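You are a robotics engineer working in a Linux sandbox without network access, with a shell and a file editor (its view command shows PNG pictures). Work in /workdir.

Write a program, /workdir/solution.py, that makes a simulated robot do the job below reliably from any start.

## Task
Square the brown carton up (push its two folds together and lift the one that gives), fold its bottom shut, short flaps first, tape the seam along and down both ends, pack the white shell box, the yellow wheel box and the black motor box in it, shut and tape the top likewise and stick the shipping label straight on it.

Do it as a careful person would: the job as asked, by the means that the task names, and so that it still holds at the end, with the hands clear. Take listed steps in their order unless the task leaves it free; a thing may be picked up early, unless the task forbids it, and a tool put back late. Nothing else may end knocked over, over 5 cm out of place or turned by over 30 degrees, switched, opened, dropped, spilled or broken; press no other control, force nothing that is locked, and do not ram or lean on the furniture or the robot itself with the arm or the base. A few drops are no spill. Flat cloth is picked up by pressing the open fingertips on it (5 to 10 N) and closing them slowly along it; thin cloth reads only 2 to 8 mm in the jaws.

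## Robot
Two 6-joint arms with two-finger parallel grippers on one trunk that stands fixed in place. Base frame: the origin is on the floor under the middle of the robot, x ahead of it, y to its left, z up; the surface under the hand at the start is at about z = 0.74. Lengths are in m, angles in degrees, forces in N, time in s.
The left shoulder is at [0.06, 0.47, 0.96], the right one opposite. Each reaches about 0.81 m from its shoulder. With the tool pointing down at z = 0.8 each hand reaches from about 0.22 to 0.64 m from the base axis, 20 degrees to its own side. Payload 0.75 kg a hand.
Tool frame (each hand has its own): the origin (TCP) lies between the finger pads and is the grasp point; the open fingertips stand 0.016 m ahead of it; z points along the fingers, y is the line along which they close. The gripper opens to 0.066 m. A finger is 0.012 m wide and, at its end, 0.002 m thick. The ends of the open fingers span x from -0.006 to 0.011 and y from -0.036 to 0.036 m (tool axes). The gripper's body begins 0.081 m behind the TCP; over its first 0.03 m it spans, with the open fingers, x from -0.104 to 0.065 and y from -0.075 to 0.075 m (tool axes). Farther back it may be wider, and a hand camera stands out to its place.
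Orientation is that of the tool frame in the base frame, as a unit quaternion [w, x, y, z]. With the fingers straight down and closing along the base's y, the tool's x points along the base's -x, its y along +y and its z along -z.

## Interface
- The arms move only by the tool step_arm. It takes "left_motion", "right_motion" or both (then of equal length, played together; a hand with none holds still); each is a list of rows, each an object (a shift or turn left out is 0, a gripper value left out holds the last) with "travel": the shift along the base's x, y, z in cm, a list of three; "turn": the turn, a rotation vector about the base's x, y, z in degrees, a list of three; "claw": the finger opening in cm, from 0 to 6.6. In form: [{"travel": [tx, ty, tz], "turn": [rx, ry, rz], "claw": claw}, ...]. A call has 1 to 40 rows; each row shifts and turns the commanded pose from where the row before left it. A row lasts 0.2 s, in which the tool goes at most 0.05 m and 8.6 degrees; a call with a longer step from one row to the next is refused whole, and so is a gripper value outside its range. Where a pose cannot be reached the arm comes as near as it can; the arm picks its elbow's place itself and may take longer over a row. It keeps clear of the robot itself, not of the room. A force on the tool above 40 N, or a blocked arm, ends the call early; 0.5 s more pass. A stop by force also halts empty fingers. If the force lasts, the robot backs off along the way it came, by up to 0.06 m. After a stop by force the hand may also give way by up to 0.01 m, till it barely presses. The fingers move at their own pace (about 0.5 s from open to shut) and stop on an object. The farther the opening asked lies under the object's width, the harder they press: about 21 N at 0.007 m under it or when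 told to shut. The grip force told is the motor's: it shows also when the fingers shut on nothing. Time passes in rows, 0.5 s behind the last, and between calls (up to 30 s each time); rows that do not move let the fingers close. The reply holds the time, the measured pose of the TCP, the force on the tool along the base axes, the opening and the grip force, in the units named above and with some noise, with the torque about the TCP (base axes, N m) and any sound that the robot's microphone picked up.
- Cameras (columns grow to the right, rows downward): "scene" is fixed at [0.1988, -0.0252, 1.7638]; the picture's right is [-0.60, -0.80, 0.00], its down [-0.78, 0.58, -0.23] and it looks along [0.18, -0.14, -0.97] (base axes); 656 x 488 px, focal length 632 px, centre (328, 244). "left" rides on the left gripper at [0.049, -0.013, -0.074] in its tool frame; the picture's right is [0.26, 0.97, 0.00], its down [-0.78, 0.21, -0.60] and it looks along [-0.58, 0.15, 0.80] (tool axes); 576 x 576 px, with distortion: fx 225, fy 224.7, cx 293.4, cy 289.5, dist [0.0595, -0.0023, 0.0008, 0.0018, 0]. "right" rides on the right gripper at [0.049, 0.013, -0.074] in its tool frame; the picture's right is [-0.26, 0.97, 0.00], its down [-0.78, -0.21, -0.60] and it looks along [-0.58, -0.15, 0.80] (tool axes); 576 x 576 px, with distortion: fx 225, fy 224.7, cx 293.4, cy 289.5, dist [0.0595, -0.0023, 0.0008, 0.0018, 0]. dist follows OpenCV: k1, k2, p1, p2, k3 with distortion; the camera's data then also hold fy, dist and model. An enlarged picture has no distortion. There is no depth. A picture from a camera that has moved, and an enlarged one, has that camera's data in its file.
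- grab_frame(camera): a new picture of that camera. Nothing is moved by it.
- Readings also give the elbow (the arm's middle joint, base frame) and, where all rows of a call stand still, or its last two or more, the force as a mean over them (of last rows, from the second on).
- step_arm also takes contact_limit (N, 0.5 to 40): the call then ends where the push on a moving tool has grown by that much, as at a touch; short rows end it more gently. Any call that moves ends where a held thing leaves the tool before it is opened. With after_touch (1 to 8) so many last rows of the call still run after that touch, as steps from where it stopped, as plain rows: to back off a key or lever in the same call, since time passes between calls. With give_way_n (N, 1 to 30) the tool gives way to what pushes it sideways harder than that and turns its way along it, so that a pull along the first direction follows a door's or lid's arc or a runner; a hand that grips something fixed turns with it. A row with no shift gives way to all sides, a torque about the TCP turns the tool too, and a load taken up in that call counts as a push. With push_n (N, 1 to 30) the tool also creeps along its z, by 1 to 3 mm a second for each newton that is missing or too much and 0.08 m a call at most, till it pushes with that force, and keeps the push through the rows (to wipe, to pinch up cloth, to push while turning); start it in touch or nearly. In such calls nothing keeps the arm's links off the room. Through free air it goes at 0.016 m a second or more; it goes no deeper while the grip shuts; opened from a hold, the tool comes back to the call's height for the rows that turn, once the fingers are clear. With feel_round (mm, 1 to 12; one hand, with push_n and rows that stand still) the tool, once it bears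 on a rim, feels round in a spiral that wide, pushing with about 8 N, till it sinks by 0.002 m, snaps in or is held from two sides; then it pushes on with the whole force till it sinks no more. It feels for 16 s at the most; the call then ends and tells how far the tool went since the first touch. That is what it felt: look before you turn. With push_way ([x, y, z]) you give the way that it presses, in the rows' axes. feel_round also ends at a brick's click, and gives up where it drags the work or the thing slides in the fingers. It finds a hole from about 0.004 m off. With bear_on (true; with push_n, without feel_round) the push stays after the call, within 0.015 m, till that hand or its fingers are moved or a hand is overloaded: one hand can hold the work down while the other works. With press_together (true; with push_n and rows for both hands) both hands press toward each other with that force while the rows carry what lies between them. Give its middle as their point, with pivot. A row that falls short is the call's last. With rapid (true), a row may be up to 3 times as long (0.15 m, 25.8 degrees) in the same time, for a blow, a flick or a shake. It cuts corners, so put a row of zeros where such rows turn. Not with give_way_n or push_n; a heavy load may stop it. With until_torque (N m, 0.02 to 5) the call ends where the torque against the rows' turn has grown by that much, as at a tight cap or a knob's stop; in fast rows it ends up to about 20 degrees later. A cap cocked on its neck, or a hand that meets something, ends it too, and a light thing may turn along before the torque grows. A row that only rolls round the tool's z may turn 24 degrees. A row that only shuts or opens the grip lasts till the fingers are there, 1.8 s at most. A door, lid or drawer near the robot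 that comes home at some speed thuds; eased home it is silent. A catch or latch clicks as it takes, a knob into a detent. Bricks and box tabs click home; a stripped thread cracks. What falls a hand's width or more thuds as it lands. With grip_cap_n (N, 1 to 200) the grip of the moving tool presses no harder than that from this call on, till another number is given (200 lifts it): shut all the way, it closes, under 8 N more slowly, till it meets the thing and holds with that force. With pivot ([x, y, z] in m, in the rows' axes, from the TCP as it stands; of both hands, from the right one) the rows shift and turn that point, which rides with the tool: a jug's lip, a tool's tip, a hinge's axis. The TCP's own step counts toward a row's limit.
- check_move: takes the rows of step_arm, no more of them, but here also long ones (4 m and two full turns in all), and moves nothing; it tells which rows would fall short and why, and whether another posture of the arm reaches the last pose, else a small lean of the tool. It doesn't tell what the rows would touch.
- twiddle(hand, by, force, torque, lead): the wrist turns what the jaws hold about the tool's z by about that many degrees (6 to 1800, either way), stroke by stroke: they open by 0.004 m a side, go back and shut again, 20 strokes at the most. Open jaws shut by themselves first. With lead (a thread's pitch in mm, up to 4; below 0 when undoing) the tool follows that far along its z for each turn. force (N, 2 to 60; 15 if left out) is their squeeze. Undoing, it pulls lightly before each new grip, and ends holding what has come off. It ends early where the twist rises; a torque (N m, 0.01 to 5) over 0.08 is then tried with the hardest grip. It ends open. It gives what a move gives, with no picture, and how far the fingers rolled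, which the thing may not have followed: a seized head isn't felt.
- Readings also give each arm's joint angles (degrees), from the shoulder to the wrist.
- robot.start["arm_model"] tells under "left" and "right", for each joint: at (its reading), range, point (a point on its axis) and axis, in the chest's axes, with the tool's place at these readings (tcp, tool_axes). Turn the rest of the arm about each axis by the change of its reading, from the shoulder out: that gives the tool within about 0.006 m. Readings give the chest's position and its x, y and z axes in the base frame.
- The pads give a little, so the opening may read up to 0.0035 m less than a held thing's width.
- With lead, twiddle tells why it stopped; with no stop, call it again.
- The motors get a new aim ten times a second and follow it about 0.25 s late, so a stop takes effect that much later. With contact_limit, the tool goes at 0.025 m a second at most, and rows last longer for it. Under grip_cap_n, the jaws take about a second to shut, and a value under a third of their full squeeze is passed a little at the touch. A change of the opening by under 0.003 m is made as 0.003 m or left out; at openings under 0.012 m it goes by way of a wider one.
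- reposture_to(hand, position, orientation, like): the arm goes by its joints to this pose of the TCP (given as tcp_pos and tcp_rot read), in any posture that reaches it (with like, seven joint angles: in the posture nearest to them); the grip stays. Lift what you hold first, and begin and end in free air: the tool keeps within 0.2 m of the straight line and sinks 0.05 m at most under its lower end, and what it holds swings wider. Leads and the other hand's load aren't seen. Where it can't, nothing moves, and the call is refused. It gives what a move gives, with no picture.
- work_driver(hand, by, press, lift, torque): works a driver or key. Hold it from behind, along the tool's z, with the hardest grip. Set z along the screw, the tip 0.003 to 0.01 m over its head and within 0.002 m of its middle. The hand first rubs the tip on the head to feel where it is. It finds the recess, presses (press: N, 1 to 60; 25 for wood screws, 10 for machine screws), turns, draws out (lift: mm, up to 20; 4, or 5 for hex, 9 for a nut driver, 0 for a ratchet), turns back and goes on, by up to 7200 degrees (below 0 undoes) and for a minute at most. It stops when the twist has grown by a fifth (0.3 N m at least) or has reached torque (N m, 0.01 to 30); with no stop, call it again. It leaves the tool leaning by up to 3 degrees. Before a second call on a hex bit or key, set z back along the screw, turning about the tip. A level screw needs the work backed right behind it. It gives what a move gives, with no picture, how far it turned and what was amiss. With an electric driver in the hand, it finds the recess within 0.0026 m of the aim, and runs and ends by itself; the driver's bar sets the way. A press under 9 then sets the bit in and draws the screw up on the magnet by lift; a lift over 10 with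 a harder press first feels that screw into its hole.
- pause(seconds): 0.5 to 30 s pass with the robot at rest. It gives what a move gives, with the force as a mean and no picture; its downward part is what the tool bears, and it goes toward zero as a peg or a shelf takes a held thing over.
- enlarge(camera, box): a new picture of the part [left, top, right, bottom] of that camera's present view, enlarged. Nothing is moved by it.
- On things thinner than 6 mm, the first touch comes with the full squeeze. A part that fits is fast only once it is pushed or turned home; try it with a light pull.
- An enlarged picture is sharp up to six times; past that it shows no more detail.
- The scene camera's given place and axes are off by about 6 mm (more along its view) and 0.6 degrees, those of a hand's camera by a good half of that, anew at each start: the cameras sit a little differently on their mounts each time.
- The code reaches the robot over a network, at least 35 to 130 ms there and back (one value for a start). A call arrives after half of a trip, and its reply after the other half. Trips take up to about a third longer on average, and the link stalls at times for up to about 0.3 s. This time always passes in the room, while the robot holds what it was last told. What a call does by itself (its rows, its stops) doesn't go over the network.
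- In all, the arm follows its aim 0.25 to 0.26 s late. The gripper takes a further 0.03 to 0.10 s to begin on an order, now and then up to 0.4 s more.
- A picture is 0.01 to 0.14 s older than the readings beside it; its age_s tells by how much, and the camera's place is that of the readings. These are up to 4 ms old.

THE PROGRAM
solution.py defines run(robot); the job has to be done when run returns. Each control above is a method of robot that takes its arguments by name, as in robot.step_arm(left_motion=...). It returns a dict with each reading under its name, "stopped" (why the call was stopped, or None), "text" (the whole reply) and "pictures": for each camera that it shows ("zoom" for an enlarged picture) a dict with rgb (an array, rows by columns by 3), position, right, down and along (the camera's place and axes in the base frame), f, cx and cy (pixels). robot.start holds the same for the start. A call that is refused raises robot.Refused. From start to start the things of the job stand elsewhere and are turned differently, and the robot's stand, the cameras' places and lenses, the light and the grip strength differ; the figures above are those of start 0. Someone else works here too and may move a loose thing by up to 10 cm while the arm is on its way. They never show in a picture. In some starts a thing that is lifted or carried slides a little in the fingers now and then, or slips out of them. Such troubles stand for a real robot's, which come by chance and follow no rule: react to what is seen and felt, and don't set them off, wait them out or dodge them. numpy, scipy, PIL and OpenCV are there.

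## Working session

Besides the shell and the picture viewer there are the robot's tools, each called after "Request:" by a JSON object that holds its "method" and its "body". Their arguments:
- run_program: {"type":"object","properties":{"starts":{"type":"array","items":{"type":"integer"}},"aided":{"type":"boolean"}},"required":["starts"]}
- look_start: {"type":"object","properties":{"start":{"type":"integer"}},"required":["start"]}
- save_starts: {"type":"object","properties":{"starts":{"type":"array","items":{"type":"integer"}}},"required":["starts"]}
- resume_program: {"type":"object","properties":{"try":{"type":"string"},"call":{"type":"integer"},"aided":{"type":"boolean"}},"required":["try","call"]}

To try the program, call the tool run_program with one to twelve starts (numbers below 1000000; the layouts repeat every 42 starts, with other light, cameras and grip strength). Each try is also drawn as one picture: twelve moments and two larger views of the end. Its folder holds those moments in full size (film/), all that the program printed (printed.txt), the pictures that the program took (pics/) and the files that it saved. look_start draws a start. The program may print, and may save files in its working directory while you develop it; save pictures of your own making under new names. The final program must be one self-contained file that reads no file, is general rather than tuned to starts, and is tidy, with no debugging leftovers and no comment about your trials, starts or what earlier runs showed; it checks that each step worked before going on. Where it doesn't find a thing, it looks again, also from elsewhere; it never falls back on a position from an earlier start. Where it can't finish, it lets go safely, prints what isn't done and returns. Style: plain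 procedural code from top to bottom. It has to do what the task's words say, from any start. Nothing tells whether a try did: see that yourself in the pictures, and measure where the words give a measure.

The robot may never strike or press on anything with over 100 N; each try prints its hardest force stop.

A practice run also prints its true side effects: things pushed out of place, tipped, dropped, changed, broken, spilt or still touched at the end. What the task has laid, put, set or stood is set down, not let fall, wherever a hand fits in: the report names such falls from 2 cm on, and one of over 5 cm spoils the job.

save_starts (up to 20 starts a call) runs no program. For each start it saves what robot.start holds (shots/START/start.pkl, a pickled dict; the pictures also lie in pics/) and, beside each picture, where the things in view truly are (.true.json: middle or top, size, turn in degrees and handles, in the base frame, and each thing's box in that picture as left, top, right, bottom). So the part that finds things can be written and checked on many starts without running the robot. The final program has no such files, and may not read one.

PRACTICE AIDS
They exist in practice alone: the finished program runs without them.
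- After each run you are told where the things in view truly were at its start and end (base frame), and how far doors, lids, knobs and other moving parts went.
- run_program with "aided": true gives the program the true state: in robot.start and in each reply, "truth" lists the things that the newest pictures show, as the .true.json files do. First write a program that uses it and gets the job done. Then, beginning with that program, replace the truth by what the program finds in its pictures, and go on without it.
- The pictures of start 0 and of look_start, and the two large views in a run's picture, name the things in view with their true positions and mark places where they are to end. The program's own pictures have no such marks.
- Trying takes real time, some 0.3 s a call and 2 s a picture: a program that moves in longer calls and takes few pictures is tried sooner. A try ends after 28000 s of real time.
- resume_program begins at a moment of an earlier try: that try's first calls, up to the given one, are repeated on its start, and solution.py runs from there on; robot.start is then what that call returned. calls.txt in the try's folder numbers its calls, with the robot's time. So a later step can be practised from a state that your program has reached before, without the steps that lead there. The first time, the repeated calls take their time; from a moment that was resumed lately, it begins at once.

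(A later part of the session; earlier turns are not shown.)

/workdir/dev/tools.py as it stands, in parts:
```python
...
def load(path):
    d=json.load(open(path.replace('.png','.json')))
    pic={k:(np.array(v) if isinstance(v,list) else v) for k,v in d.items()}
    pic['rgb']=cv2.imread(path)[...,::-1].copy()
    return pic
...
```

```bash
cd /workdir; cat dev/flat.py dev/close.py dev/boxes.py dev/x_close.py; cat dev/mk.sh; bash dev/mk.sh core kin plan close cal boxes flat tape flip dbg gundbg stubs x
```

```text
TIP = np.array([0.0, 0.0, 0.016])
NOTCH = 0.02  # the opening in which the right fold is caught
SPOT, SEAM = np.array([0.368, -0.145, TABLE]), -45  # the place and bearing at which both hands get at the carton best


def tip_of(hand, aside=0.0):
    p, R = pose(hand)
    return p + R @ (TIP + [0, aside, 0])


def pushing(hand, tip, R, push, aside=0.0):
    """The pose to aim at, so that a fingertip stands at a point and exerts a force there."""
    point = TIP + [0, aside, 0]
    return exerting(hand, tip - R @ point, R, (np.asarray(push, float), point))


def drag_flat(middle, along, goal, press=7):
    R = slant(45, 12)
    start, end = [level(point - 0.02 * along, TABLE + 0.012) for point in (middle, goal)]
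    travel({"right": (start + 0.02 * UP - R @ TIP, R, 0.0)})
    follow({"right": [pushing("right", start, R, -press * UP),
                      pushing("right", end, R, -press * UP + 0.4 * press * unit(end - start))]}, speed=0.08)
    go("right", *pushing("right", end + 0.03 * UP, R, [0, 0, 0]))


def square_up(fold, along, angle):
    """Pushes the two folds together and lifts the right one over, so far that the carton springs back square."""
    back = across(along)
    fold = level(fold - 0.01 * back, TABLE + 0.002)
    hinge, radius = fold + 0.219 * along, 0.149
    camera = {"left": max((back, -back), key=lambda side: ease("left", fold, leaning(-along, 38, side))),
              "right": max((-back, back), key=lambda side: ease("right", hinge, leaning(along, 38, side)))}
    outer = np.sign(leaning(along, 38, camera["right"])[:, 1] @ along) * NOTCH / 2

    def stop(out, push, tilt=38, up=0.0):
        return pushing("left", fold - out * along + up * UP, leaning(-along, tilt, camera["left"]), push)

    def catch(tip, push, tilt=38):
        return pushing("right", tip, leaning(along, tilt, camera["right"]), push, outer)

    def arc(angle, inward, downward, tilt=38, out=0.0):
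        return catch(hinge + (radius + out) * (cos(angle) * along + sin(angle) * UP), -inward * along - downward * UP, tilt)

    def squeeze(stages):
        return follow({"left": [stop(0.003, inward * along - 6 * UP, np.interp(angle, [30, 75], [38, 45]))
                                for angle, inward, *_ in stages], "right": [arc(*stage) for stage in stages]}, speed=0.08)

    beside = hinge + 0.168 * along
    travel({"left": (*stop(0.015, 0 * UP, up=0.02), 0.0), "right": (*catch(beside + 0.02 * UP, 0 * UP), NOTCH)})
    follow({"left": [stop(0.015, -7 * UP)], "right": [catch(beside, -7 * UP)]}, speed=0.06)
    fold[2], hinge[2] = tip_of("left")[2], tip_of("right", outer)[2] + 0.001
    untrim(*HANDS)
    follow({"left": [stop(0.005, -4 * UP)], "right": [arc(angle, 0, 0, out=0.016)]})
    settle("right", tolerance=0.0007, tries=3)
    stages = [(2, 3, 0), (3, 8, 0), (5, 14, 0), (8, 20, 0), (13, 20, 1), (20, 14, 2), (30, 9, 3), (45, 6, 4), (60, 5, 5)]
    if squeeze([(angle, 3, 0)] + [stage for stage in stages if stage[0] > angle] + [(max(angle, 78), 5, 8)]):
        return
    for _ in range(3):
        sunk = radius - math.hypot(*(tip_of("right", outer) - hinge) @ np.array([along, UP]).T)
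        radius -= sunk
        if sunk < 0.004:
            break
        squeeze([(max(angle, 78), 5, 8)])
    if squeeze([(91, 4, 16, 34)]):
        return
    follow({"left": [stop(0.03, 0 * UP, up=0.01), stop(0.16, 0 * UP, up=0.08)]})
    follow({"right": [arc(100, 3, 16, 30), arc(112, 2, 13, 26), arc(124, 1, 10, 22), arc(136, 0, 8, 18)]}, speed=0.08)
    pause(15)
    follow({"right": [arc(angle, 0, 0, 20) for angle in (125, 110, 95, 85)] + [arc(85, 0, 0, 20, 0.04)]}, speed=0.1)


def stand_up(fold, along, angle):
    """Takes the lying carton by its upper bottom flap and stands it on its head; tells whether it held on."""
    back = across(along)
    edge = level(fold, TABLE + 0.005) + 0.112 * along + 0.15 * (cos(angle) * along + sin(angle) * UP) - 0.1265 * back

    def pitched(pitch, forward=back):
        return tool_axes(forward * cos(pitch) - UP * sin(pitch), -forward * sin(pitch) - UP * cos(pitch))

    travel({"right": (edge - 0.04 * back + 0.03 * UP, pitched(30), 0.06)})
    reach("right", edge - 0.03 * back + 0.004 * UP, pitched(22))
    pinch = edge + 0.016 * back - 0.002 * UP
    go("right", pinch, speed=0.08)
    if grip("right", 0.0) < 0.0012:
        grip("right", 0.05)
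        shift("right", 0.03 * UP - 0.05 * back)
        return False
    inward = -across(heading(SEAM))
    end, over = level(SPOT + WIDTH * inward, TABLE + 0.237), np.array([0.4, SPOT[1], 1.06])
    untrim("right")
    way = [(pinch + (over - pinch) * [share ** 2, share ** 2, share], pitched(22 + 64 * share)) for share in (0.25, 0.5, 0.75, 1)]
    follow({"right": way + [(level(end, 1.06), pitched(88, inward)), (end + 0.02 * UP, pitched(91, inward))]}, speed=0.12)
    settle("right")
    go("right", end - 0.003 * UP, speed=0.05)
    held = opening("right") > 0.0012
    grip("right", 0.03)
    shift("right", 0.06 * UP)
    return held


LENGTH, WIDTH = 0.1118, 0.0768  # from the carton's middle to its end walls and to its side walls


def fingertip(tip, R, side, width):
    """The tool pose that puts the tip of the finger on the given side at a point."""
    outward = R[:, 1] * np.sign(R[:, 1] @ side)
    return np.asarray(tip) - 0.016 * R[:, 2] - (width / 2 + 0.001) * outward, R, width


def leaning(out, tilt, camera):
    """Fingers one behind the other along out, the hand leaning outward, its camera on the given side."""
    z = -out * math.sin(math.radians(tilt)) - UP * math.cos(math.radians(tilt))
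    R = tool_axes(z, out)
    return R if R[:, 0] @ camera > 0 else tool_axes(z, -out)


def flap_way(hinge, out, R, width, angles, radius=0.058, lead=0.006):
    """Poses in which the outer finger's pad folds a flap in by these angles."""
    way = []
    for angle in angles:
        s, c = math.sin(math.radians(angle)), math.cos(math.radians(angle))
        depth = lead * np.clip(angle / 25, 0, 1) - 0.002
        way.append(fingertip(hinge + radius * (UP * c - out * s) - depth * (UP * s + out * c), R, out, width))
    return way


def lifted(place, by):
    return (place[0] + by, *place[1:])


def crease_short_flaps(rim, seam):
    """Folds both short flaps in at once, so that their pushes cancel; they spring back halfway."""
    out = {"left": -seam, "right": seam}
    R = {hand: leaning(out[hand], tilt, -across(out[hand])) for hand, tilt in (("left", 36), ("right", 20))}

    def way(hand, *angles):
        return flap_way(rim + LENGTH * out[hand] + 0.01 * across(out[hand]) - 0.004 * UP, out[hand], R[hand], 0.04, angles)

    travel({hand: lifted(way(hand, -14)[0], 0.035 * UP) for hand in HANDS}, rim[2] + 0.13)
    follow({hand: way(hand, -14, 0, 15, 30, 45, 60, 75, 90, 100) for hand in HANDS}, speed=0.08)
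    settle(*HANDS)
    untrim(*HANDS)
    follow({hand: [lifted(place, 0.004 * UP) for place in way(hand, 80, 60, 45)]
            + [lifted(way(hand, 45)[0], 0.05 * UP + 0.02 * out[hand])] for hand in HANDS})


def straddling(hand, rim, seam, angle, gap, aside, roll, width=0.066):
    """One fingertip on this hand's short flap, at that flap's angle; the other outside a long flap."""
    inward = seam if hand == "left" else -seam
    reach, height = 0.038 * sin(angle) - gap * cos(angle), 0.038 * cos(angle) + gap * sin(angle)
    tip = rim + (reach - LENGTH) * inward + aside * across(inward) + height * UP
    return fingertip(tip, slant(bearing(inward), 50, roll), -UP, width)


def catch_short_flaps(rim, seam):
    """Holds the short flaps down and rolls the hands, so that their other fingers bring the long flaps in over them."""
    def ways(*stages):
        return {hand: [straddling(hand, rim, seam, *stage) for stage in stages] for hand in HANDS}

    swing({hand: lifted(way[0], 0.03 * UP) for hand, way in ways((50, 0.06, 0.037, 15)).items()})
    follow(ways((50, 0.03, 0.037, 15), (50, 0.008, 0.025, 15), (65, 0, 0.024, 18)), speed=0.1)
    lead(ways((80, 0, 0.024, 22), (90, 0, 0.024, 30), (90, 0, 0.024, 38)), speed=0.08)
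    rolls = ((48, 0.066), (58, 0.066), (68, 0.066), (77, 0.064), (85, 0.058), (86, 0.054))
    return lead(ways(*[(90, 0, 0.024, *roll) for roll in rolls]), speed=0.05, spin=25)


def draw_out(hand, rim, seam):
    inward = seam if hand == "left" else -seam
    place = straddling(hand, rim, seam, 90, 0.007, 0.022, 68)
    untrim(hand)
    if hand == "right":
        S["trim"]["left"] = S["trim"]["left"] * [0.2, 0.2, 1] - 0.004 * UP
        follow({"right": [place], "left": [S["aim"]["left"]]})
    away = fingertip(rim - 0.128 * inward + 0.022 * across(inward) + 0.1 * UP, slant(bearing(inward), 25, 68), -UP, 0.066)
    follow({hand: [place, lifted(place, 0.03 * UP - 0.055 * inward), away]}, speed=0.1)


def fold_long_flap(hand, rim, seam):
    """Folds the long flap on this hand's side down, and goes on pressing it."""
    out = across(seam) if hand == "left" else -across(seam)
    R, shifted, width, sink = {"left": (slant(bearing(seam) - 50, 42), -0.03, 0.066, 0.04),
                               "right": (slant(bearing(seam) + 130, 38), 0.0, 0.004, 0.015)}[hand]

    def at(angle, gap=0.0):
        tip = (rim + shifted * seam + WIDTH * out + 0.002 * UP + 0.056 * (UP * cos(angle) - out * sin(angle))
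               + (gap + 0.002) * (out * cos(angle) + UP * sin(angle)))
        return fingertip(tip, R, out, width)

    swing({hand: lifted(at(20, 0.025), 0.05 * UP)})
    follow({hand: [at(20, 0.02), at(20, 0.005)]})
    stopped = lead({hand: [at(angle) for angle in (30, 45, 60, 75, 90)]}, speed=0.06, gain=0.6)
    S["trim"][hand] = -sink * UP
    return stopped or follow({hand: [at(90)]})


BOX_SIZES = {"white": np.array([0.16, 0.05, 0.068]), "yellow": np.array([0.112, 0.032, 0.03]),
             "black": np.array([0.058, 0.042, 0.036])}
PARKING = {"white": (0.08, 0.26), "yellow": (0.11, 0.17), "black": (-0.01, 0.16)}
RELAY = (0.08, 0.04)  # where both arms reach
GENTLE = 7  # the white box is crushed by a full grip


def holds(box):
    """Ways to take a box by its sides: the tool's place and axes in the box's own axes, and what each costs."""
    depth = 0.022 if box["size"][2] > 0.05 else 0.016
    for tilt in (0, 12, -12, 24, -24, 36, -36):
        for roll in (0, 180):
            R = slant(0, tilt, roll)
            yield (box["size"][2] / 2 - depth) * UP - 0.016 * R[:, 2], R, abs(tilt) / 100


def held_at(box, hold):
    turn = rot(UP, box["yaw"])
    return box["centre"] + turn @ hold[0], turn @ hold[1]


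def plan_move(name, goals, hands=HANDS, obstacles=()):
    """The hand and hold that suit best for taking a box to one of these goals."""
    box, best = S["things"][name], None
    around = others(name)
    for hand in hands:
        for hold in holds(box):
            p, R = held_at(box, hold)
            first = min(ease(hand, p, R), ease(hand, p + 0.1 * UP, R), room((p, R, 0.066), around) / 0.012)
            for goal in goals if first > 0 else []:
                q, Q = held_at(goal, hold)
                second = min(ease(hand, q, Q), ease(hand, q + 0.1 * UP, Q),
                             room((q, Q, box["size"][1] + 0.008), around + list(obstacles)) / 0.006)
                worth = min(first, second) - hold[2] - goal.get("cost", 0) - 0.2 * (hand == "right")
                if second > 0 and (best is None or worth > best[0]):
                    best = worth, hand, hold, goal
    return best and best[1:]


def take_box(name, goals, **options):
    """Grips and lifts a box; tells the hand, the hold and the goal, or None."""
    for _ in range(4):
        plan = plan_move(name, goals, **options)
        if plan is None:
            return None
        hand, hold, goal = plan
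        box = S["things"][name]
        p, R = held_at(box, hold)
        travel({hand: (p + 0.075 * UP, R, 0.066)})
        seen = find_box(name, hand)
        if seen is None:
            return None
        if np.linalg.norm(seen["centre"] - box["centre"]) > 0.015 or abs(sin(seen["yaw"] - box["yaw"])) > 0.15:
            continue
        p, R = held_at(seen, hold)
        follow({hand: [(p + 0.045 * UP, R), (p, R)]}, speed=0.1)
        if abs(miss(hand)[2]) < 0.007:
            settle(hand)
            if abs(grip(hand, 0.0, grip_cap_n=GENTLE) - box["size"][1]) < 0.005:
                shift(hand, 0.03 * UP, speed=0.08)
                return plan
        grip(hand, 0.066)
        shift(hand, 0.08 * UP)
    return None


def put_box(name, hand, hold, goal, height):
    """Carries the box in the hand to its goal and sets it down; tells whether it was still there."""
    p, R = held_at(goal, hold)
    width = goal["size"][1]
    travel({hand: (p + 0.025 * UP, R)}, height)
    there = opening(hand) > width - 0.008
    if there:
        go(hand, p - 0.003 * UP, speed=0.06)
        S["things"][name] = goal
    grip(hand, min(width + 0.012, 0.066), grip_cap_n=200)
    shift(hand, 0.06 * UP, speed=0.1)
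    return there


def park_box(name):
    """Sets a box aside on the robot's platform."""
    size = BOX_SIZES[name]

    def goals(spot):
        centre = np.array([*spot, PLATFORM["centre"][2] + (PLATFORM["size"][2] + size[2]) / 2])
        return [{"centre": centre, "yaw": yaw, "size": size} for yaw in (0, 180)]

    if plan_move(name, goals(PARKING[name]), ["left"]) is None:
        rest("left")
        plan = take_box(name, goals(RELAY), hands=["right"])
        if not (plan and put_box(name, *plan, 1.0)):
            return False
        rest("right")
    plan = take_box(name, goals(PARKING[name]), hands=["left"])
    return plan and put_box(name, *plan, 1.0)
RESUME=173
def closing(z):
    rim,X=find_carton(z)
    crease_short_flaps(rim,X); rim,X=find_carton(z); mark("creased")
    print(catch_short_flaps(rim,X)); find_carton(z)
    for h in ("right","left"):
        draw_out(h,rim,X); rim,X=find_carton(z); print(fold_long_flap(h,rim,X))
    untrim("right"); shift("right",0.07*UP-0.04*across(X)); mark("shut")
def getgun():
    g=S["things"]["gun"]["centre"]; u=heading(7); h=g-0.094*u-0.018*across(u)
    p,R=gun_hold(h,u); travel({"right":(p+0.12*UP,R,0.05)},1.05); h,u=find_gun(); S["gun_home"]=h,u
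    print(take_gun(h,u)); see_gun(); mark("gun")
def taping(z):
    rim,X=find_carton(z); S["frame"]=rim,X
    lay_tape(rim,X); mark("taped"); find_carton(z); h,u=S["gun_home"]
    return_gun(h,u); print(h,find_gun()); mark("returned")
    swing({"left":(rim-0.2*X+0.04*across(X)+0.04*UP,slant(bearing(X)-15,50),0.066),"right":(rim+0.14*X-0.13*across(X)+0.05*UP,slant(bearing(X)+130,45),0.066)}); picture("left"); picture("right"); zoom_at("scene",rim,0.35)
def body():
    taping(0.917)
#!/bin/bash
# usage: mk.sh parts...   -> solution.py
cd /workdir; out=solution.py; : > $out
for p in "$@"; do cat dev/$p.py >> $out; echo >> $out; done
python3 -c "import ast;ast.parse(open('/workdir/solution.py').read())"
```

Request:
{"method": "resume_program", "body": {"try": "086_start2", "call": 239, "aided": true}}

```text
start 2: the program ran to its end; ended at 466 s after 40 calls; force stops 0; side effects: sold shell is still touched; sold wheels is still touched; sold motor is still touched; picture: runs/087_start2/film.png
truly, at the start (base frame, m): brown carton middle [0.361, -0.221, 0.742], turned -95.0 degrees; white shell box middle [0.459, -0.053, 0.774], turned -176.0 degrees; brown carton inside top [0.317, -0.217, 0.818], turned -95.0 degrees; yellow wheel box middle [0.319, -0.005, 0.755], turned -122.0 degrees; black motor box middle [0.43, 0.104, 0.758], turned 174.0 degrees; shipping label middle [0.535, 0.117, 0.815], turned -91.0 degrees; brown carton back top flap middle [0.435, -0.379, 0.751], turned to 0.0 degrees (shut 90.0, open 0.0); brown carton back wall middle [0.347, -0.37, 0.751], turned to 178.0 degrees (shut 90.0, open 0.0); brown carton back bottom flap middle [0.259, -0.362, 0.751], turned to 0.0 degrees (shut 90.0, open 0.0); brown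 carton front top flap middle [0.45, -0.23, 0.742], turned to 0.0 degrees (shut 90.0, open 0.0); brown carton left top flap middle [0.449, -0.194, 0.748], turned to 0.0 degrees (shut 90.0, open 0.0); red tape gun middle [0.439, -0.599, 0.769], turned 7.0 degrees; brown carton left wall middle [0.365, -0.186, 0.748], turned to 2.0 degrees (shut 90.0, open 0.0); brown carton left bottom flap middle [0.28, -0.178, 0.748], turned to 0.0 degrees (shut 90.0, open 0.0); label feeder middle [0.573, 0.116, 0.777], turned -91.0 degrees; brown carton front bottom flap middle [0.273, -0.213, 0.742], turned to 0.0 degrees (shut 90.0, open 0.0)
truly, at the end (base frame, m): brown carton middle [0.407, -0.065, 0.742], turned 138.0 degrees; white shell box middle [0.064, 0.262, 0.867], turned 1.0 degrees; yellow wheel box middle [0.106, 0.173, 0.848], turned 1.0 degrees; black motor box middle [-0.03, 0.162, 0.851], turned -3.0 degrees; shipping label middle [0.535, 0.117, 0.815], turned -91.0 degrees; brown carton right top flap middle [0.268, -0.055, 0.819], turned to 0.8 degrees (shut 90.0, open 0.0); brown carton left top flap middle [0.434, -0.203, 0.819], turned to 1.3 degrees (shut 90.0, open 0.0); brown carton back top flap middle [0.349, -0.133, 0.895], turned to 0.9 degrees (shut 90.0, open 0.0); brown carton right wall middle [0.324, 0.009, 0.819], turned to 90.7 degrees (shut 90.0, open 0.0); brown carton left wall middle [0.491, -0.14, 0.819], turned to 90.7 degrees (shut 90.0, open 0.0); brown carton back wall middle [0.408, -0.066, 0.895], turned to 89.3 degrees (shut 90.0, open 0.0); brown carton back bottom flap middle [0.442, -0.029, 0.857], turned to 90.0 degrees (shut 90.0, open 0.0); brown carton front bottom flap middle [0.441, -0.027, 0.78], turned to 90.3 degrees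 (shut 90.0, open 0.0); brown carton front top flap middle [0.348, -0.131, 0.742], turned to 0.6 degrees (shut 90.0, open 0.0); carton leaflet middle [0.709, -0.191, 0.873], turned -75.0 degrees; label feeder middle [0.573, 0.116, 0.777], turned -91.0 degrees
truly, parts that move: brown carton back top flap turns from 90 (shut) to 0 (open) degrees: 0 at the start, 0 to 1 on the way, 0.9 at the end; brown carton back wall turns from 90 (shut) to 0 (open) degrees: 178 at the start, 89.3 to 178 on the way, 89.3 at the end; brown carton back bottom flap turns from 90 (shut) to 0 (open) degrees: 0 at the start, 0 to 90.1 on the way, 90 at the end; brown carton front top flap turns from 90 (shut) to 0 (open) degrees: 0 at the start, 0 to 1.1 on the way, 0.6 at the end; brown carton left top flap turns from 90 (shut) to 0 (open) degrees: 0 at the start, 0 to 1.3 on the way, 1.3 at the end; brown carton left wall turns from 90 (shut) to 0 (open) degrees: 2 at the start, 2 to 90.7 on the way, 90.7 at the end; brown carton left bottom flap turns from 90 (shut) to 0 (open) degrees: 0 at the start, 0 to 90 on the way, 89.9 at the end; brown carton front bottom flap turns from 90 (shut) to 0 (open) degrees: 0 at the start, 0 to 90.3 on the way, 90.3 at the end
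restored 086 call 239
up           tipL [-106   -4  -35] tipR [120  -7 -45] roll -0 z 0.955 nL [0.01 0.69 0.72] nR [ 0.    0.63 -0.78]
## MARK up call 241 t=424.8
20 20        tipL [-106   -3  -34] tipR [120  -6 -46] roll 19 z 0.958 nL [-0.01  0.65  0.76] nR [-0.01  0.66 -0.75]
40 40        tipL [-106   -8  -42] tipR [120  -4 -36] roll 129 z 0.899 nL [-0.02  0.61  0.79] nR [-0.01  0.71 -0.71]
60 60 missing 'left bottom flap'
30 60 missing 'left bottom flap'
0 60 missing 'left bottom flap'
0 30 missing 'left bottom flap'
0 0 missing 'left bottom flap'
30 30 missing 'left bottom flap'
60 60 missing 'left bottom flap'
0 60 missing 'left bottom flap'
0 0 missing 'left bottom flap'
30 30 missing 'left bottom flap'
60 60 missing 'left bottom flap'
0 60 missing 'left bottom flap'
0 0 missing 'left bottom flap'
0 30 missing 'left bottom flap'
0 0 missing 'left bottom flap'
30 0 missing 'left bottom flap'
0 0 missing 'left bottom flap'
## END call 279
```

View /workdir/runs/087_start2/film.png

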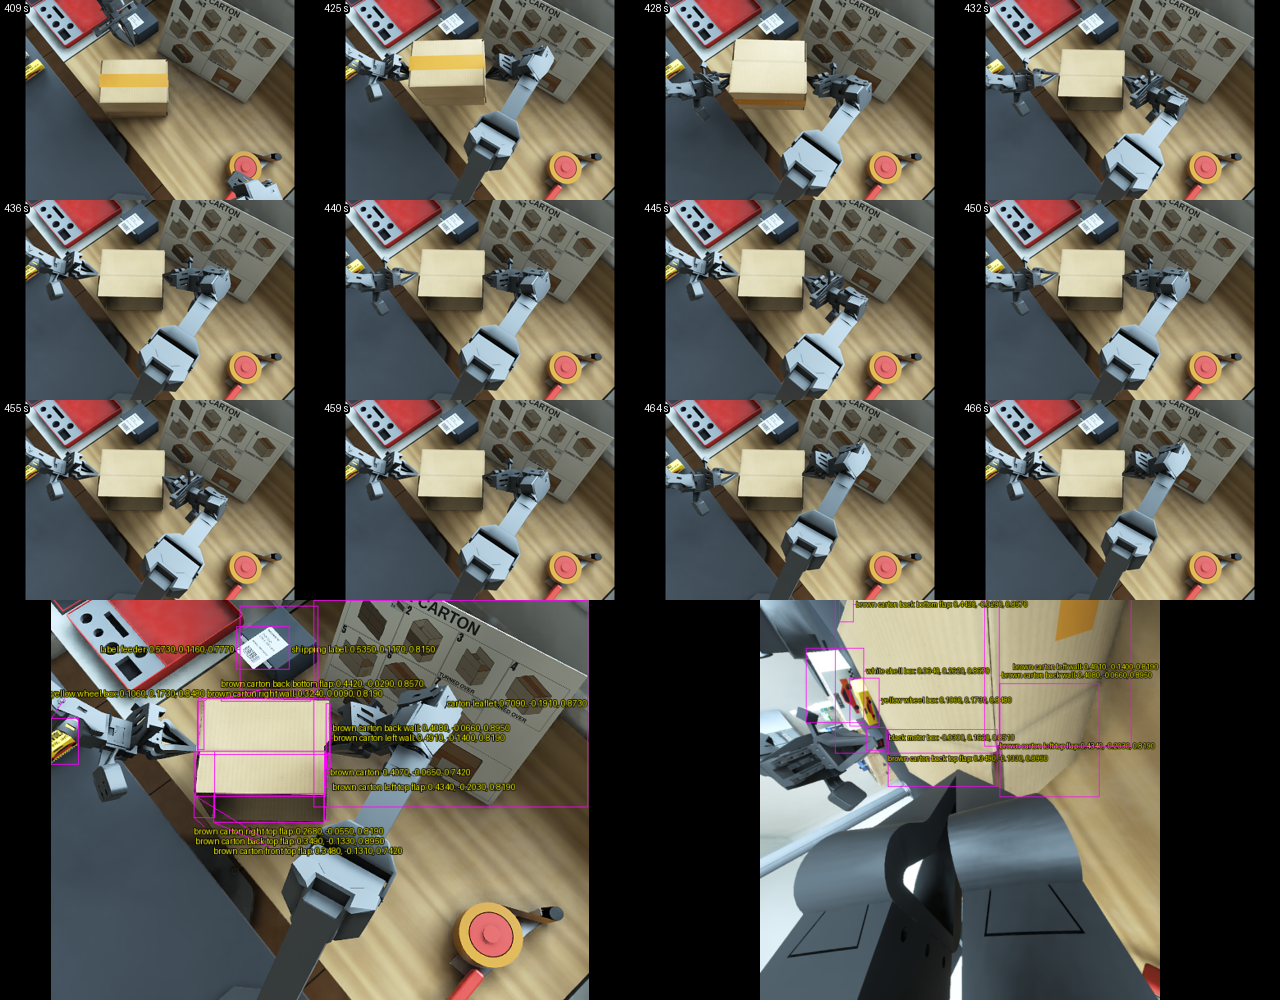

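```bash
cd /workdir; cat dev/dbg.py | head -180; cat dev/stubs.py; python3 - <<'E'
import pickle
V=pickle.load(open('runs/087_start2/views.pkl','rb'))
for v in V[:5]:
    print(v['call'],[(t['name'][13:],[round(x,3) for x in t.get('centre',[])]) for t in v['truth'] if t['name'].startswith('brown')])
E
```

```text
np.set_printoptions(precision=3, suppress=True, linewidth=200)
CAM_IN_TOOL = {"left": (np.array([0.049, -0.013, -0.074]), np.array([[0.26, 0.97, 0], [-0.78, 0.21, -0.6], [-0.58, 0.15, 0.8]])),
               "right": (np.array([0.049, 0.013, -0.074]), np.array([[-0.26, 0.97, 0], [-0.78, -0.21, -0.6], [-0.58, -0.15, 0.8]]))}


def dbg_cam(camera):
    if camera == "scene":
        if "scene_cam" not in S:
            pics = S["robot"].start.get("pictures", {})
            S["scene_cam"] = pics["scene"] if "scene" in pics else picture("scene")
        return S["scene_cam"], (656, 488)
    p, R = pose(camera)
    c, A = CAM_IN_TOOL[camera]
    return dict(position=p + R @ c, right=R @ A[0], down=R @ A[1], along=R @ A[2], f=225., cx=293., cy=289., dist=[.0595, -.0023, 0, 0, 0]), (576, 576)


def zoom_at(camera, point, size):
    pic, (w, h) = dbg_cam(camera)
    c = project(pic, point)
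    half = size / 2 * pic["f"] / np.dot(np.asarray(point) - pic["position"], pic["along"])
    hx, hy = min(half * w / h, w / 2), min(half, h / 2)
    c = np.clip(c, [hx, hy], [w - hx, h - hy])
    box = [int(c[0] - hx), int(c[1] - hy), int(c[0] + hx), int(c[1] + hy)]
    return note(S["robot"].enlarge(camera=camera, box=box))["pictures"]["zoom"]


SHIFT=np.array([-0.005,0,0])
def T(name):
    for t in S.get("truth", []):
        if t["name"] == name:
            t=dict(t)
            for k in ("centre","handles","pivot"):
                if k in t: t[k]=np.array(t[k])+SHIFT
            S.setdefault("seen", {})[name] = t
            return t
    return S.get("seen", {}).get(name)


def show(tag="", hands=HANDS):
    out = "%-14s t=%.1f" % (tag, S["last"]["t"])
    for h in hands:
        p, R = pose(h)
        a, A = S["aim"][h]
        out += " | %s p=%s e=%s r=%s F=%s o=%.4f" % (h[0], p, np.round((p - a) * 1000).astype(int), np.round(rotvec(R @ A.T), 1), np.round(force(h), 1), opening(h))
    print(out, S["last"]["stopped"] or "")


def carton_state(tag=""):
    out = []
    for t in S.get("truth", []):
        n = t["name"]
        if n == "brown carton":
            out.insert(0, "c=%s yaw=%s tilt=%s" % (t["centre"], t["yaw"], t["tilt"]))
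        elif n.startswith("brown carton") and "now" in t:
            w = n.split()[2:]
            out.append("%s=%.1f" % ("".join(x[0] for x in w[:2]) if w[1] != "wall" else w[0][0] + "W", t["now"]))
    print("   ", tag, " ".join(out[:1] + sorted(out[1:])))


def sd(x): return math.sin(math.radians(x))
def cd(x): return math.cos(math.radians(x))
def P(name): return np.array(T("brown carton " + name)["centre"])
def A_(name):
    t = T("brown carton " + name)
    return t["now"] if t else None


import pickle, glob, copy, os, sys
LOG = []


class Counted:
    def __init__(self, robot):
        self._r = robot
        self.start = robot.start
        self.Refused = robot.Refused
        self.n = 0

    def snap(self):
        if "last" in S and "aim" in S:
            keep = {k: v for k, v in S.items() if k not in ("robot", "last", "truth", "scene_cam")}
            LOG.append((self.n, S["last"]["t"], np.r_[S["last"]["left_tcp_pos"], S["last"]["right_tcp_pos"]], pickle.dumps(keep)))

    def __getattr__(self, name):
        f = getattr(self._r, name)
        def call(**kw):
            self.snap()
            r = f(**kw)
            self.n += 1
            text = r.get("text", "") if isinstance(r, dict) else str(r)
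            open("texts.txt", "a").write("--- %d %s\n%s\n" % (self.n, name, text))
            if name not in ("grab_frame", "enlarge", "check_move"):
                odd = [l for l in text.splitlines() if not l.startswith(("t:", "left_", "right_", "chest", "truth", "stops so", "left joints", "right joints"))]
                if odd:
                    print("  !! call", self.n, " / ".join(odd)[:220])
            return r
        return call


def mark(name):
    print("## MARK", name, "call", S["robot"].n, "t=%.1f" % S["last"]["t"])


def run(robot):
    r = Counted(robot)
    begin(r)
    t = robot.start["t"]
    if t > 0.5:
        here = np.r_[robot.start["left_tcp_pos"], robot.start["right_tcp_pos"]]
        best = None
        for f in glob.glob("/workdir/runs/*/aims.pkl"):
            for n, tt, pp, keep in pickle.load(open(f, "rb")):
                d = abs(tt - t) + 100 * np.linalg.norm(pp - here)
                if best is None or d < best[0] - 1e-9 or (d < best[0] + 1e-9 and f == best[3]):
                    best = (d, n, keep, f)
        if best and best[0] < 1.0:
            old = pickle.loads(best[2])
            if "told" not in old:
                old["told"] = old.pop("aim")
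            S.update(old)
            if "errors" not in old:
                S["errors"]=pickle.load(open("/workdir/dev/out/cal31.pkl","rb"))[1]
                for h in HANDS:
                    q=solve_arm(h,*S["aim"][h],flipped(h)); S["aim"][h]=arm_pose(h,q+S["errors"][h][6:])
                    if S["bent"][h] is not None: S["bent"][h]=S["bent"][h]+S["errors"][h][6:]
            r.n = globals().get("RESUME", best[1])
            print("restored", best[3][14:17], "call", best[1])
        else:
            print("no saved aim")
    try:
        body()
    finally:
        r.snap()
        pickle.dump(LOG, open("aims.pkl", "wb")); pickle.dump(VIEWS, open("views.pkl", "wb"))
        print("## END call", r.n)


def tube():
    """Standing carton from the truth: middle of the footprint, long-wall direction a, b, wall angle."""
    c = T("brown carton")
    a = rot(UP, c["yaw"])[:, 0]
    b = np.cross(UP, a)
    th = 90.0
    for t in S["truth"]:
        if t["name"].endswith(" wall") and "now" in t:
            th = 180 - t["now"] if "back" in t["name"] else t["now"]
    m = np.array(c["centre"]) + 0.0018 * b + 0.075 * (a * cd(th) + b * sd(th))
    m[2] = 0.0
    return m, a, b, th


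def st(t,hands=HANDS):
    print("%-9s"%t," ".join("%s e=%s F=%s"%(h[0],(miss(h)*1000).round().astype(int),force(h).round().astype(int)) for h in hands),end="")
    c=T("brown carton")
    if c is None: print(); return
    out=["c=%.3f,%.3f,%.3f y=%.0f t=%.0f"%(*c["centre"],c["yaw"],c["tilt"])]
    for n in FLAPS_SHOWN:
        f=T("brown carton "+n)
        if f and "now" in f and any(t["name"]==f["name"] for t in S["truth"]): out.append("%s=%.0f"%("".join(w[0] for w in n.split()[:2]),f["now"]))
    print(" |"," ".join(out))
FLAPS_SHOWN=["left wall","left bottom flap","right bottom flap","front bottom flap","back bottom flap"]

def see(name):
    for cam in ("scene","right","left",None):
        if any(t["name"]==name for t in S.get("truth",[])): return True
        if cam: raw_view(cam)
    return False

VIEWS=[]
_raw_view=raw_view
def raw_view(camera,box=None):
    v=_raw_view(camera,box)
    pic=dict(v["pic"]); pic["rgb"]=cv2.imencode(".png",pic["rgb"])[1]
    VIEWS.append(dict(call=S["robot"].n,tag=S.get("tag"),view={**v,"pic":pic},truth=copy.deepcopy(S.get("truth")),errors=S["errors"],last={k:x for k,x in S["last"].items() if k not in ("pictures","truth","text")}))
    return v

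TRUE_NAMES={"white":"white shell box","yellow":"yellow wheel box","black":"black motor box","feeder":"label feeder","gun":"red tape gun"}
def look_for(name,cams=("scene","right","left")):
    for cam in cams:
        raw_view(cam)
        if any(t["name"]==name for t in S["truth"]): return T(name)
    return None
def find_box(name,hand):
    t=look_for(TRUE_NAMES[name],(hand,"scene"))
    if t is None: return None
    yaw=t["yaw"]; old=S["things"].get(name)
    if old is not None and cd(yaw-old["yaw"])<0: yaw+=180
    S["things"][name]={"centre":np.array(t["centre"]),"yaw":yaw,"size":BOX_SIZES[name]}
    return S["things"][name]
def dev_calibrate():
    key="%.4f_%.4f_%.4f"%tuple(S["robot"].start["left_tcp_pos"]); f="/workdir/dev/out/calcache/%s.pkl"%key
    if os.path.exists(f): S["errors"]=pickle.load(open(f,"rb"))["errors"]; print("cached cal",key)
    else:
        views,doubt=calibrate(); raw_view("scene"); pickle.dump(dict(errors=S["errors"],views=views,doubt=doubt,truth=S["truth"]),open("cal_%s.pkl"%key,"wb"))
    for h in HANDS: S["aim"][h]=pose(h); S["bent"][h]=None
    rest(*HANDS)
    for h in HANDS: reposture(h,*REST[h])
def dev_survey():
    S["things"]={}
    for cam in ("scene","left","right"):
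        raw_view(cam)
        for k,n in TRUE_NAMES.items():
            if any(t["name"]==n for t in S["truth"]):
                t=T(n); size=BOX_SIZES.get(k,{"feeder":np.array([0.12,0.17,0.08]),"gun":np.array([0.32,0.13,0.06])}.get(k))
                S["things"][k]={"centre":np.array(t["centre"]),"yaw":t["yaw"],"size":size}
    print("survey",list(S["things"]))
def find_flat():
    for cam in ("scene","right","left"):
        raw_view(cam); names=[t["name"] for t in S["truth"]]
        if "brown carton" in names:
            t=T("brown carton"); a=heading(t["yaw"]); return level(np.array(t["centre"])+0.075*a,TABLE),a
        if all("brown carton back "+n in names for n in ("wall","top flap","bottom flap")):
            a=-across(unit(level(P("back top flap")-P("back bottom flap"),0))); return level(P("back wall")-0.075*a,TABLE),a
def theta():
    raw_view("scene")
    for t in S["truth"]:
        if t["name"].endswith(" wall") and "now" in t and "front" not in t["name"]: return 180-t["now"] if "back" in t["name"] else t["now"]
def parts():
    got={}
    for cam in ("scene","right","left"):
        raw_view(cam)
        for t in S["truth"]:
            if t["name"].startswith("brown carton"): got[t["name"][13:]]=T(t["name"])
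        if "back wall" in got and ("left wall" in got or "right wall" in got) or "" in got and cam!="x": break
    return got
def find_lying():
    g=parts(); th=180-g["back wall"]["now"]
    a=-across(unit(level(np.array(g["back top flap"]["centre"])-g["back bottom flap"]["centre"],0)))
    return level(g["back wall"]["centre"]-(0.11+0.15*cos(th))*a-0.002*a,TABLE),a,th
def find_carton(z):
    """rim middle and seam from the flaps' hinges"""
    for cams in (("scene",),("right","left")):
        H={}
        for cam in cams:
            raw_view(cam)
            for t in S["truth"]:
                w=t["name"].split()
                if t["name"].endswith("flap") and abs(t["pivot"][2]-z)<0.03: H[w[2]]=T(t["name"])
        if len(H)>=2 or H and cams!=("scene",): break
    ms=[];Xs=[]
    for k,t in H.items():
        ax=unit(level(t["axis"],0)); X=ax if k in ("front","back") else across(ax); X=X*np.sign(X@heading(SEAM)); Xs.append((k,X))
    X=unit(sum(x for k,x in Xs if k in ("front","back"))) if any(k in ("front","back") for k,x in Xs) else Xs[0][1]
    for k,t in H.items():
        ax=unit(level(t["axis"],0)); n=across(ax); n=n*np.sign(n@(np.array(t['centre'])-level(S.get('guess',SPOT),z)))
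        c=np.array(t["centre"]); pv=np.array(t["pivot"]); ms.append(pv+ax*((c-pv)@ax)-n*(0.0768 if k in ("front","back") else 0.1118))
    m=np.mean(ms,0)
    print("   carton %.3f %.3f z=%.3f brg %.1f"%(m[0],m[1],m[2],bearing(X))," ".join("%s=%.0f"%(k[0],t["now"]) for k,t in sorted(H.items())),"th",[t["now"] for t in S["truth"] if t["name"].endswith("left wall") or t["name"].endswith("right wall")],"spread %.4f"%np.ptp(ms,axis=0).max())
    S['guess']=m; return level(m,z),X
241 [('', [0.42, -0.05, 0.955]), ('inside', []), ('right wall', [0.286, -0.038, 0.951]), ('left wall', [0.457, -0.182, 0.959]), ('left top flap', [0.459, -0.184, 0.874]), ('right bottom flap', [0.314, -0.061, 0.999]), ('left bottom flap', [0.426, -0.156, 1.004]), ('back wall', [0.322, -0.169, 0.955]), ('back bottom flap', [0.346, -0.139, 1.005]), ('front bottom flap', [0.394, -0.078, 1.005]), ('back top flap', [0.326, -0.171, 0.866]), ('front top flap', [0.422, -0.053, 0.866])]
243 [('', [0.41, -0.067, 0.984]), ('inside', []), ('right wall', [0.279, -0.05, 0.959]), ('left wall', [0.448, -0.196, 0.957]), ('right bottom flap', [0.298, -0.086, 1.003]), ('left bottom flap', [0.409, -0.183, 1.001]), ('back wall', [0.317, -0.178, 0.933]), ('back bottom flap', [0.33, -0.164, 0.993]), ('front bottom flap', [0.376, -0.107, 1.018]), ('front top flap', [0.429, -0.044, 0.9])]
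245 [('', [0.317, -0.182, 0.959]), ('left wall', [0.432, -0.213, 0.893]), ('right wall', [0.259, -0.072, 0.906]), ('right top flap', [0.302, -0.024, 0.96]), ('left top flap', [0.476, -0.164, 0.947]), ('left bottom flap', [0.379, -0.216, 0.865]), ('right bottom flap', [0.264, -0.124, 0.875]), ('front top flap', [0.362, -0.131, 1.015]), ('front bottom flap', [0.305, -0.191, 0.897]), ('back bottom flap', [0.334, -0.152, 0.838])]
247 [('', [0.407, -0.065, 0.742]), ('left top flap', [0.434, -0.203, 0.819]), ('right top flap', [0.268, -0.055, 0.819]), ('back top flap', [0.349, -0.133, 0.895]), ('left wall', [0.491, -0.14, 0.819]), ('right wall', [0.324, 0.009, 0.819]), ('back wall', [0.408, -0.066, 0.895]), ('back bottom flap', [0.442, -0.029, 0.857]), ('front top flap', [0.348, -0.131, 0.742]), ('front bottom flap', [0.441, -0.027, 0.78])]
249 [('', [0.407, -0.065, 0.742]), ('left top flap', [0.434, -0.203, 0.819]), ('right top flap', [0.268, -0.055, 0.819]), ('back top flap', [0.349, -0.133, 0.895]), ('left wall', [0.491, -0.14, 0.819]), ('right wall', [0.324, 0.009, 0.819]), ('back wall', [0.408, -0.066, 0.895]), ('back bottom flap', [0.442, -0.029, 0.857]), ('front top flap', [0.348, -0.131, 0.742]), ('front bottom flap', [0.441, -0.027, 0.78])]
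```

```bash
cd /workdir; for r in 078 079 080 081 082 083 084 085 086; do echo "== $r"; ls runs/${r}_start2/*.py 2>/dev/null | head -1; tail -n 6 runs/${r}_start2/printed.txt | cut -c1-200; done
```

```text
== 078
runs/078_start2/solution.py
54,0      l e=[0 0 0] F=[ 0 -5  3] r e=[0 0 0] F=[-4 -3 -1] | c=0.419,-0.062,0.866 y=149 t=90 lw=91 rt=0 bt=7
  !! call 251 stopped in row 13 (left hand): the force on the tool passed its limit at 40 N (the readings are from after the stop); the commanded pose is now the measured one
down      l e=[0 0 0] F=[-1  3  1] r e=[0 0 0] F=[-4 -1  0] | c=0.420,-0.061,0.866 y=149 t=90 lw=91 rt=0 bt=1
## MARK flipped call 252 t=452.7
   carton 0.383 -0.126 z=0.819 brg -30.7 b=-0 l=-0 r=0 th [90.7, 90.7] spread 0.0040
## END call 255
== 079
runs/079_start2/solution.py
50 20 14  l e=[ -9   3 -15] F=[-8  9 -5] r e=[ 13 -16  -4] F=[ 9 -8 -4] | c=0.404,-0.068,0.866 y=139 t=90
50 0 8    l e=[-6  0 -2] F=[-4  3  2] r e=[ 7 -9  3] F=[ 4 -2  2] | c=0.404,-0.067,0.866 y=139 t=90
35 0 8    l e=[-6  0 -3] F=[-4  2  2] r e=[ 7 -7  4] F=[-5 -6  1] | c=0.404,-0.067,0.866 y=140 t=90
35 20 8   l e=[ -6   2 -11] F=[-3  3 -3] r e=[ 5 -7 -4] F=[ 3 -3 -4] | c=0.403,-0.066,0.866 y=140 t=90
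35 0 8    l e=[-7 -1 -3] F=[-4  2  1] r e=[ 5 -8  1] F=[-2 -6  2] | c=0.404,-0.067,0.866 y=139 t=90
## END call 254
== 080
runs/080_start2/solution.py
          l e=[ -5   0 -11] F=[-6  0 -6] r e=[  4 -10  -9] F=[11 -5 -4] | c=0.403,-0.067,0.883 y=139 t=90
(30, 30, 90, 90) [('le', 0.913), ('ri', 0.913)]
          l e=[-6 -1 -5] F=[-6  6 -5] r e=[ 6 -9 -2] F=[ 7 -5 -4] | c=0.406,-0.065,0.866 y=138 t=90
(45, 45, 90, 90) [('ri', 0.927), ('le', 0.932)]
          l e=[-7 -1 -6] F=[-6  7 -4] r e=[  7 -11  -2] F=[ 7 -6 -4] | c=0.405,-0.066,0.882 y=139 t=90
## END call 266
== 081
runs/081_start2/solution.py
(38, 14, 90, 180) L 15 R 20
(45, 14, 90, 180) L 14 R 19
(55, 14, 90, 180) L 14 R 19
(38, 14, -90, 180) L 14 R 19
(50, 14, -90, 180) L 15 R 19
## END call 313
== 082
runs/082_start2/solution.py
(0.842, 48, 48, 0.06) L 0 R 0 L 0 R 0
(0.842, 48, 14, 0.06) L 2 R 9 L 16 R 24
(0.842, 48, 14, 0.06) L 2 R 9 L 17 R 24
(0.865, 48, 48, 0.06) L 0 R 0 L 0 R 0
(0.865, 48, 48, 0.06) L 0 R 0 L 0 R 0
## END call 322
== 083
runs/083_start2/solution.py
    if any(t["name"]=="brown carton "+n for t in S["truth"]): out+=" %s %s"%(n[0],((P(n)-m)@L*1000).round().astype(int))
                                                                                    ~^^^
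  File "solution.py", line 1120, in P
    def P(name): return np.array(T("brown carton " + name)["centre"])
                                 ~~~~~~~~~~~~~~~~~~~~~~~~~^^^^^^^^^^
KeyError: 'centre'
== 084
runs/084_start2/solution.py
48,0      ri [-130  -13  -22] le [ 92 -41 -22] l e=[ 8 -3 48] r e=[5 0 3]
  !! call 261 stopped in row 4 (left hand): the force on the tool passed its limit at 40 N (the readings are from after the stop); the commanded pose is now the measured one
down      ri [-127  -14   -2] le [ 95 -42  -1] l e=[0 0 0] r e=[0 0 0]
## MARK flipped call 263 t=451.5
   carton 0.337 -0.123 z=0.819 brg 45.0 l=90 r=0 th [90.7, 90.7] spread 0.2441
## END call 266
== 085
runs/085_start2/solution.py
40 -40 10    tipL [-104   18  -86] tipR [115  28 -92] roll -180 z 0.792 nL [0.05 0.69 0.72]
40 -45 10    tipL [-104   18  -87] tipR [115  30 -86] roll -180 z 0.792 nL [0.05 0.68 0.73]
40 -50 10    tipL [-104   20  -86] tipR [115  30 -86] roll 180 z 0.792 nL [0.05 0.68 0.73]
40 -55 10    tipL [-104   17  -88] tipR [115  29 -85] roll -180 z 0.792 nL [0.04 0.68 0.73]
40 -60 10    tipL [-104   16  -88] tipR [115  29 -85] roll -180 z 0.792 nL [0.05 0.67 0.74]
## END call 265
== 086
runs/086_start2/solution.py
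30 44        tipL [-107   -5  -33] tipR [120  -7 -45] roll -2 z 0.901 nL [0.01 0.7  0.71] nR [ 0.02  0.67 -0.74]
15 50        tipL [-107   -5  -33] tipR [120  -7 -43] roll -3 z 0.883 nL [0.02 0.75 0.67] nR [ 0.02  0.76 -0.65]
0 52         tipL [-106   -5  -34] tipR [121  -7 -44] roll -3 z 0.871 nL [0.02 0.78 0.63] nR [ 0.02  0.78 -0.63]
## MARK flipped call 260 t=437.7
   carton 0.356 -0.129 z=0.816 brg -39.7 b=1 f=0 th [90.7, 90.7] spread 0.0018
## END call 261
```

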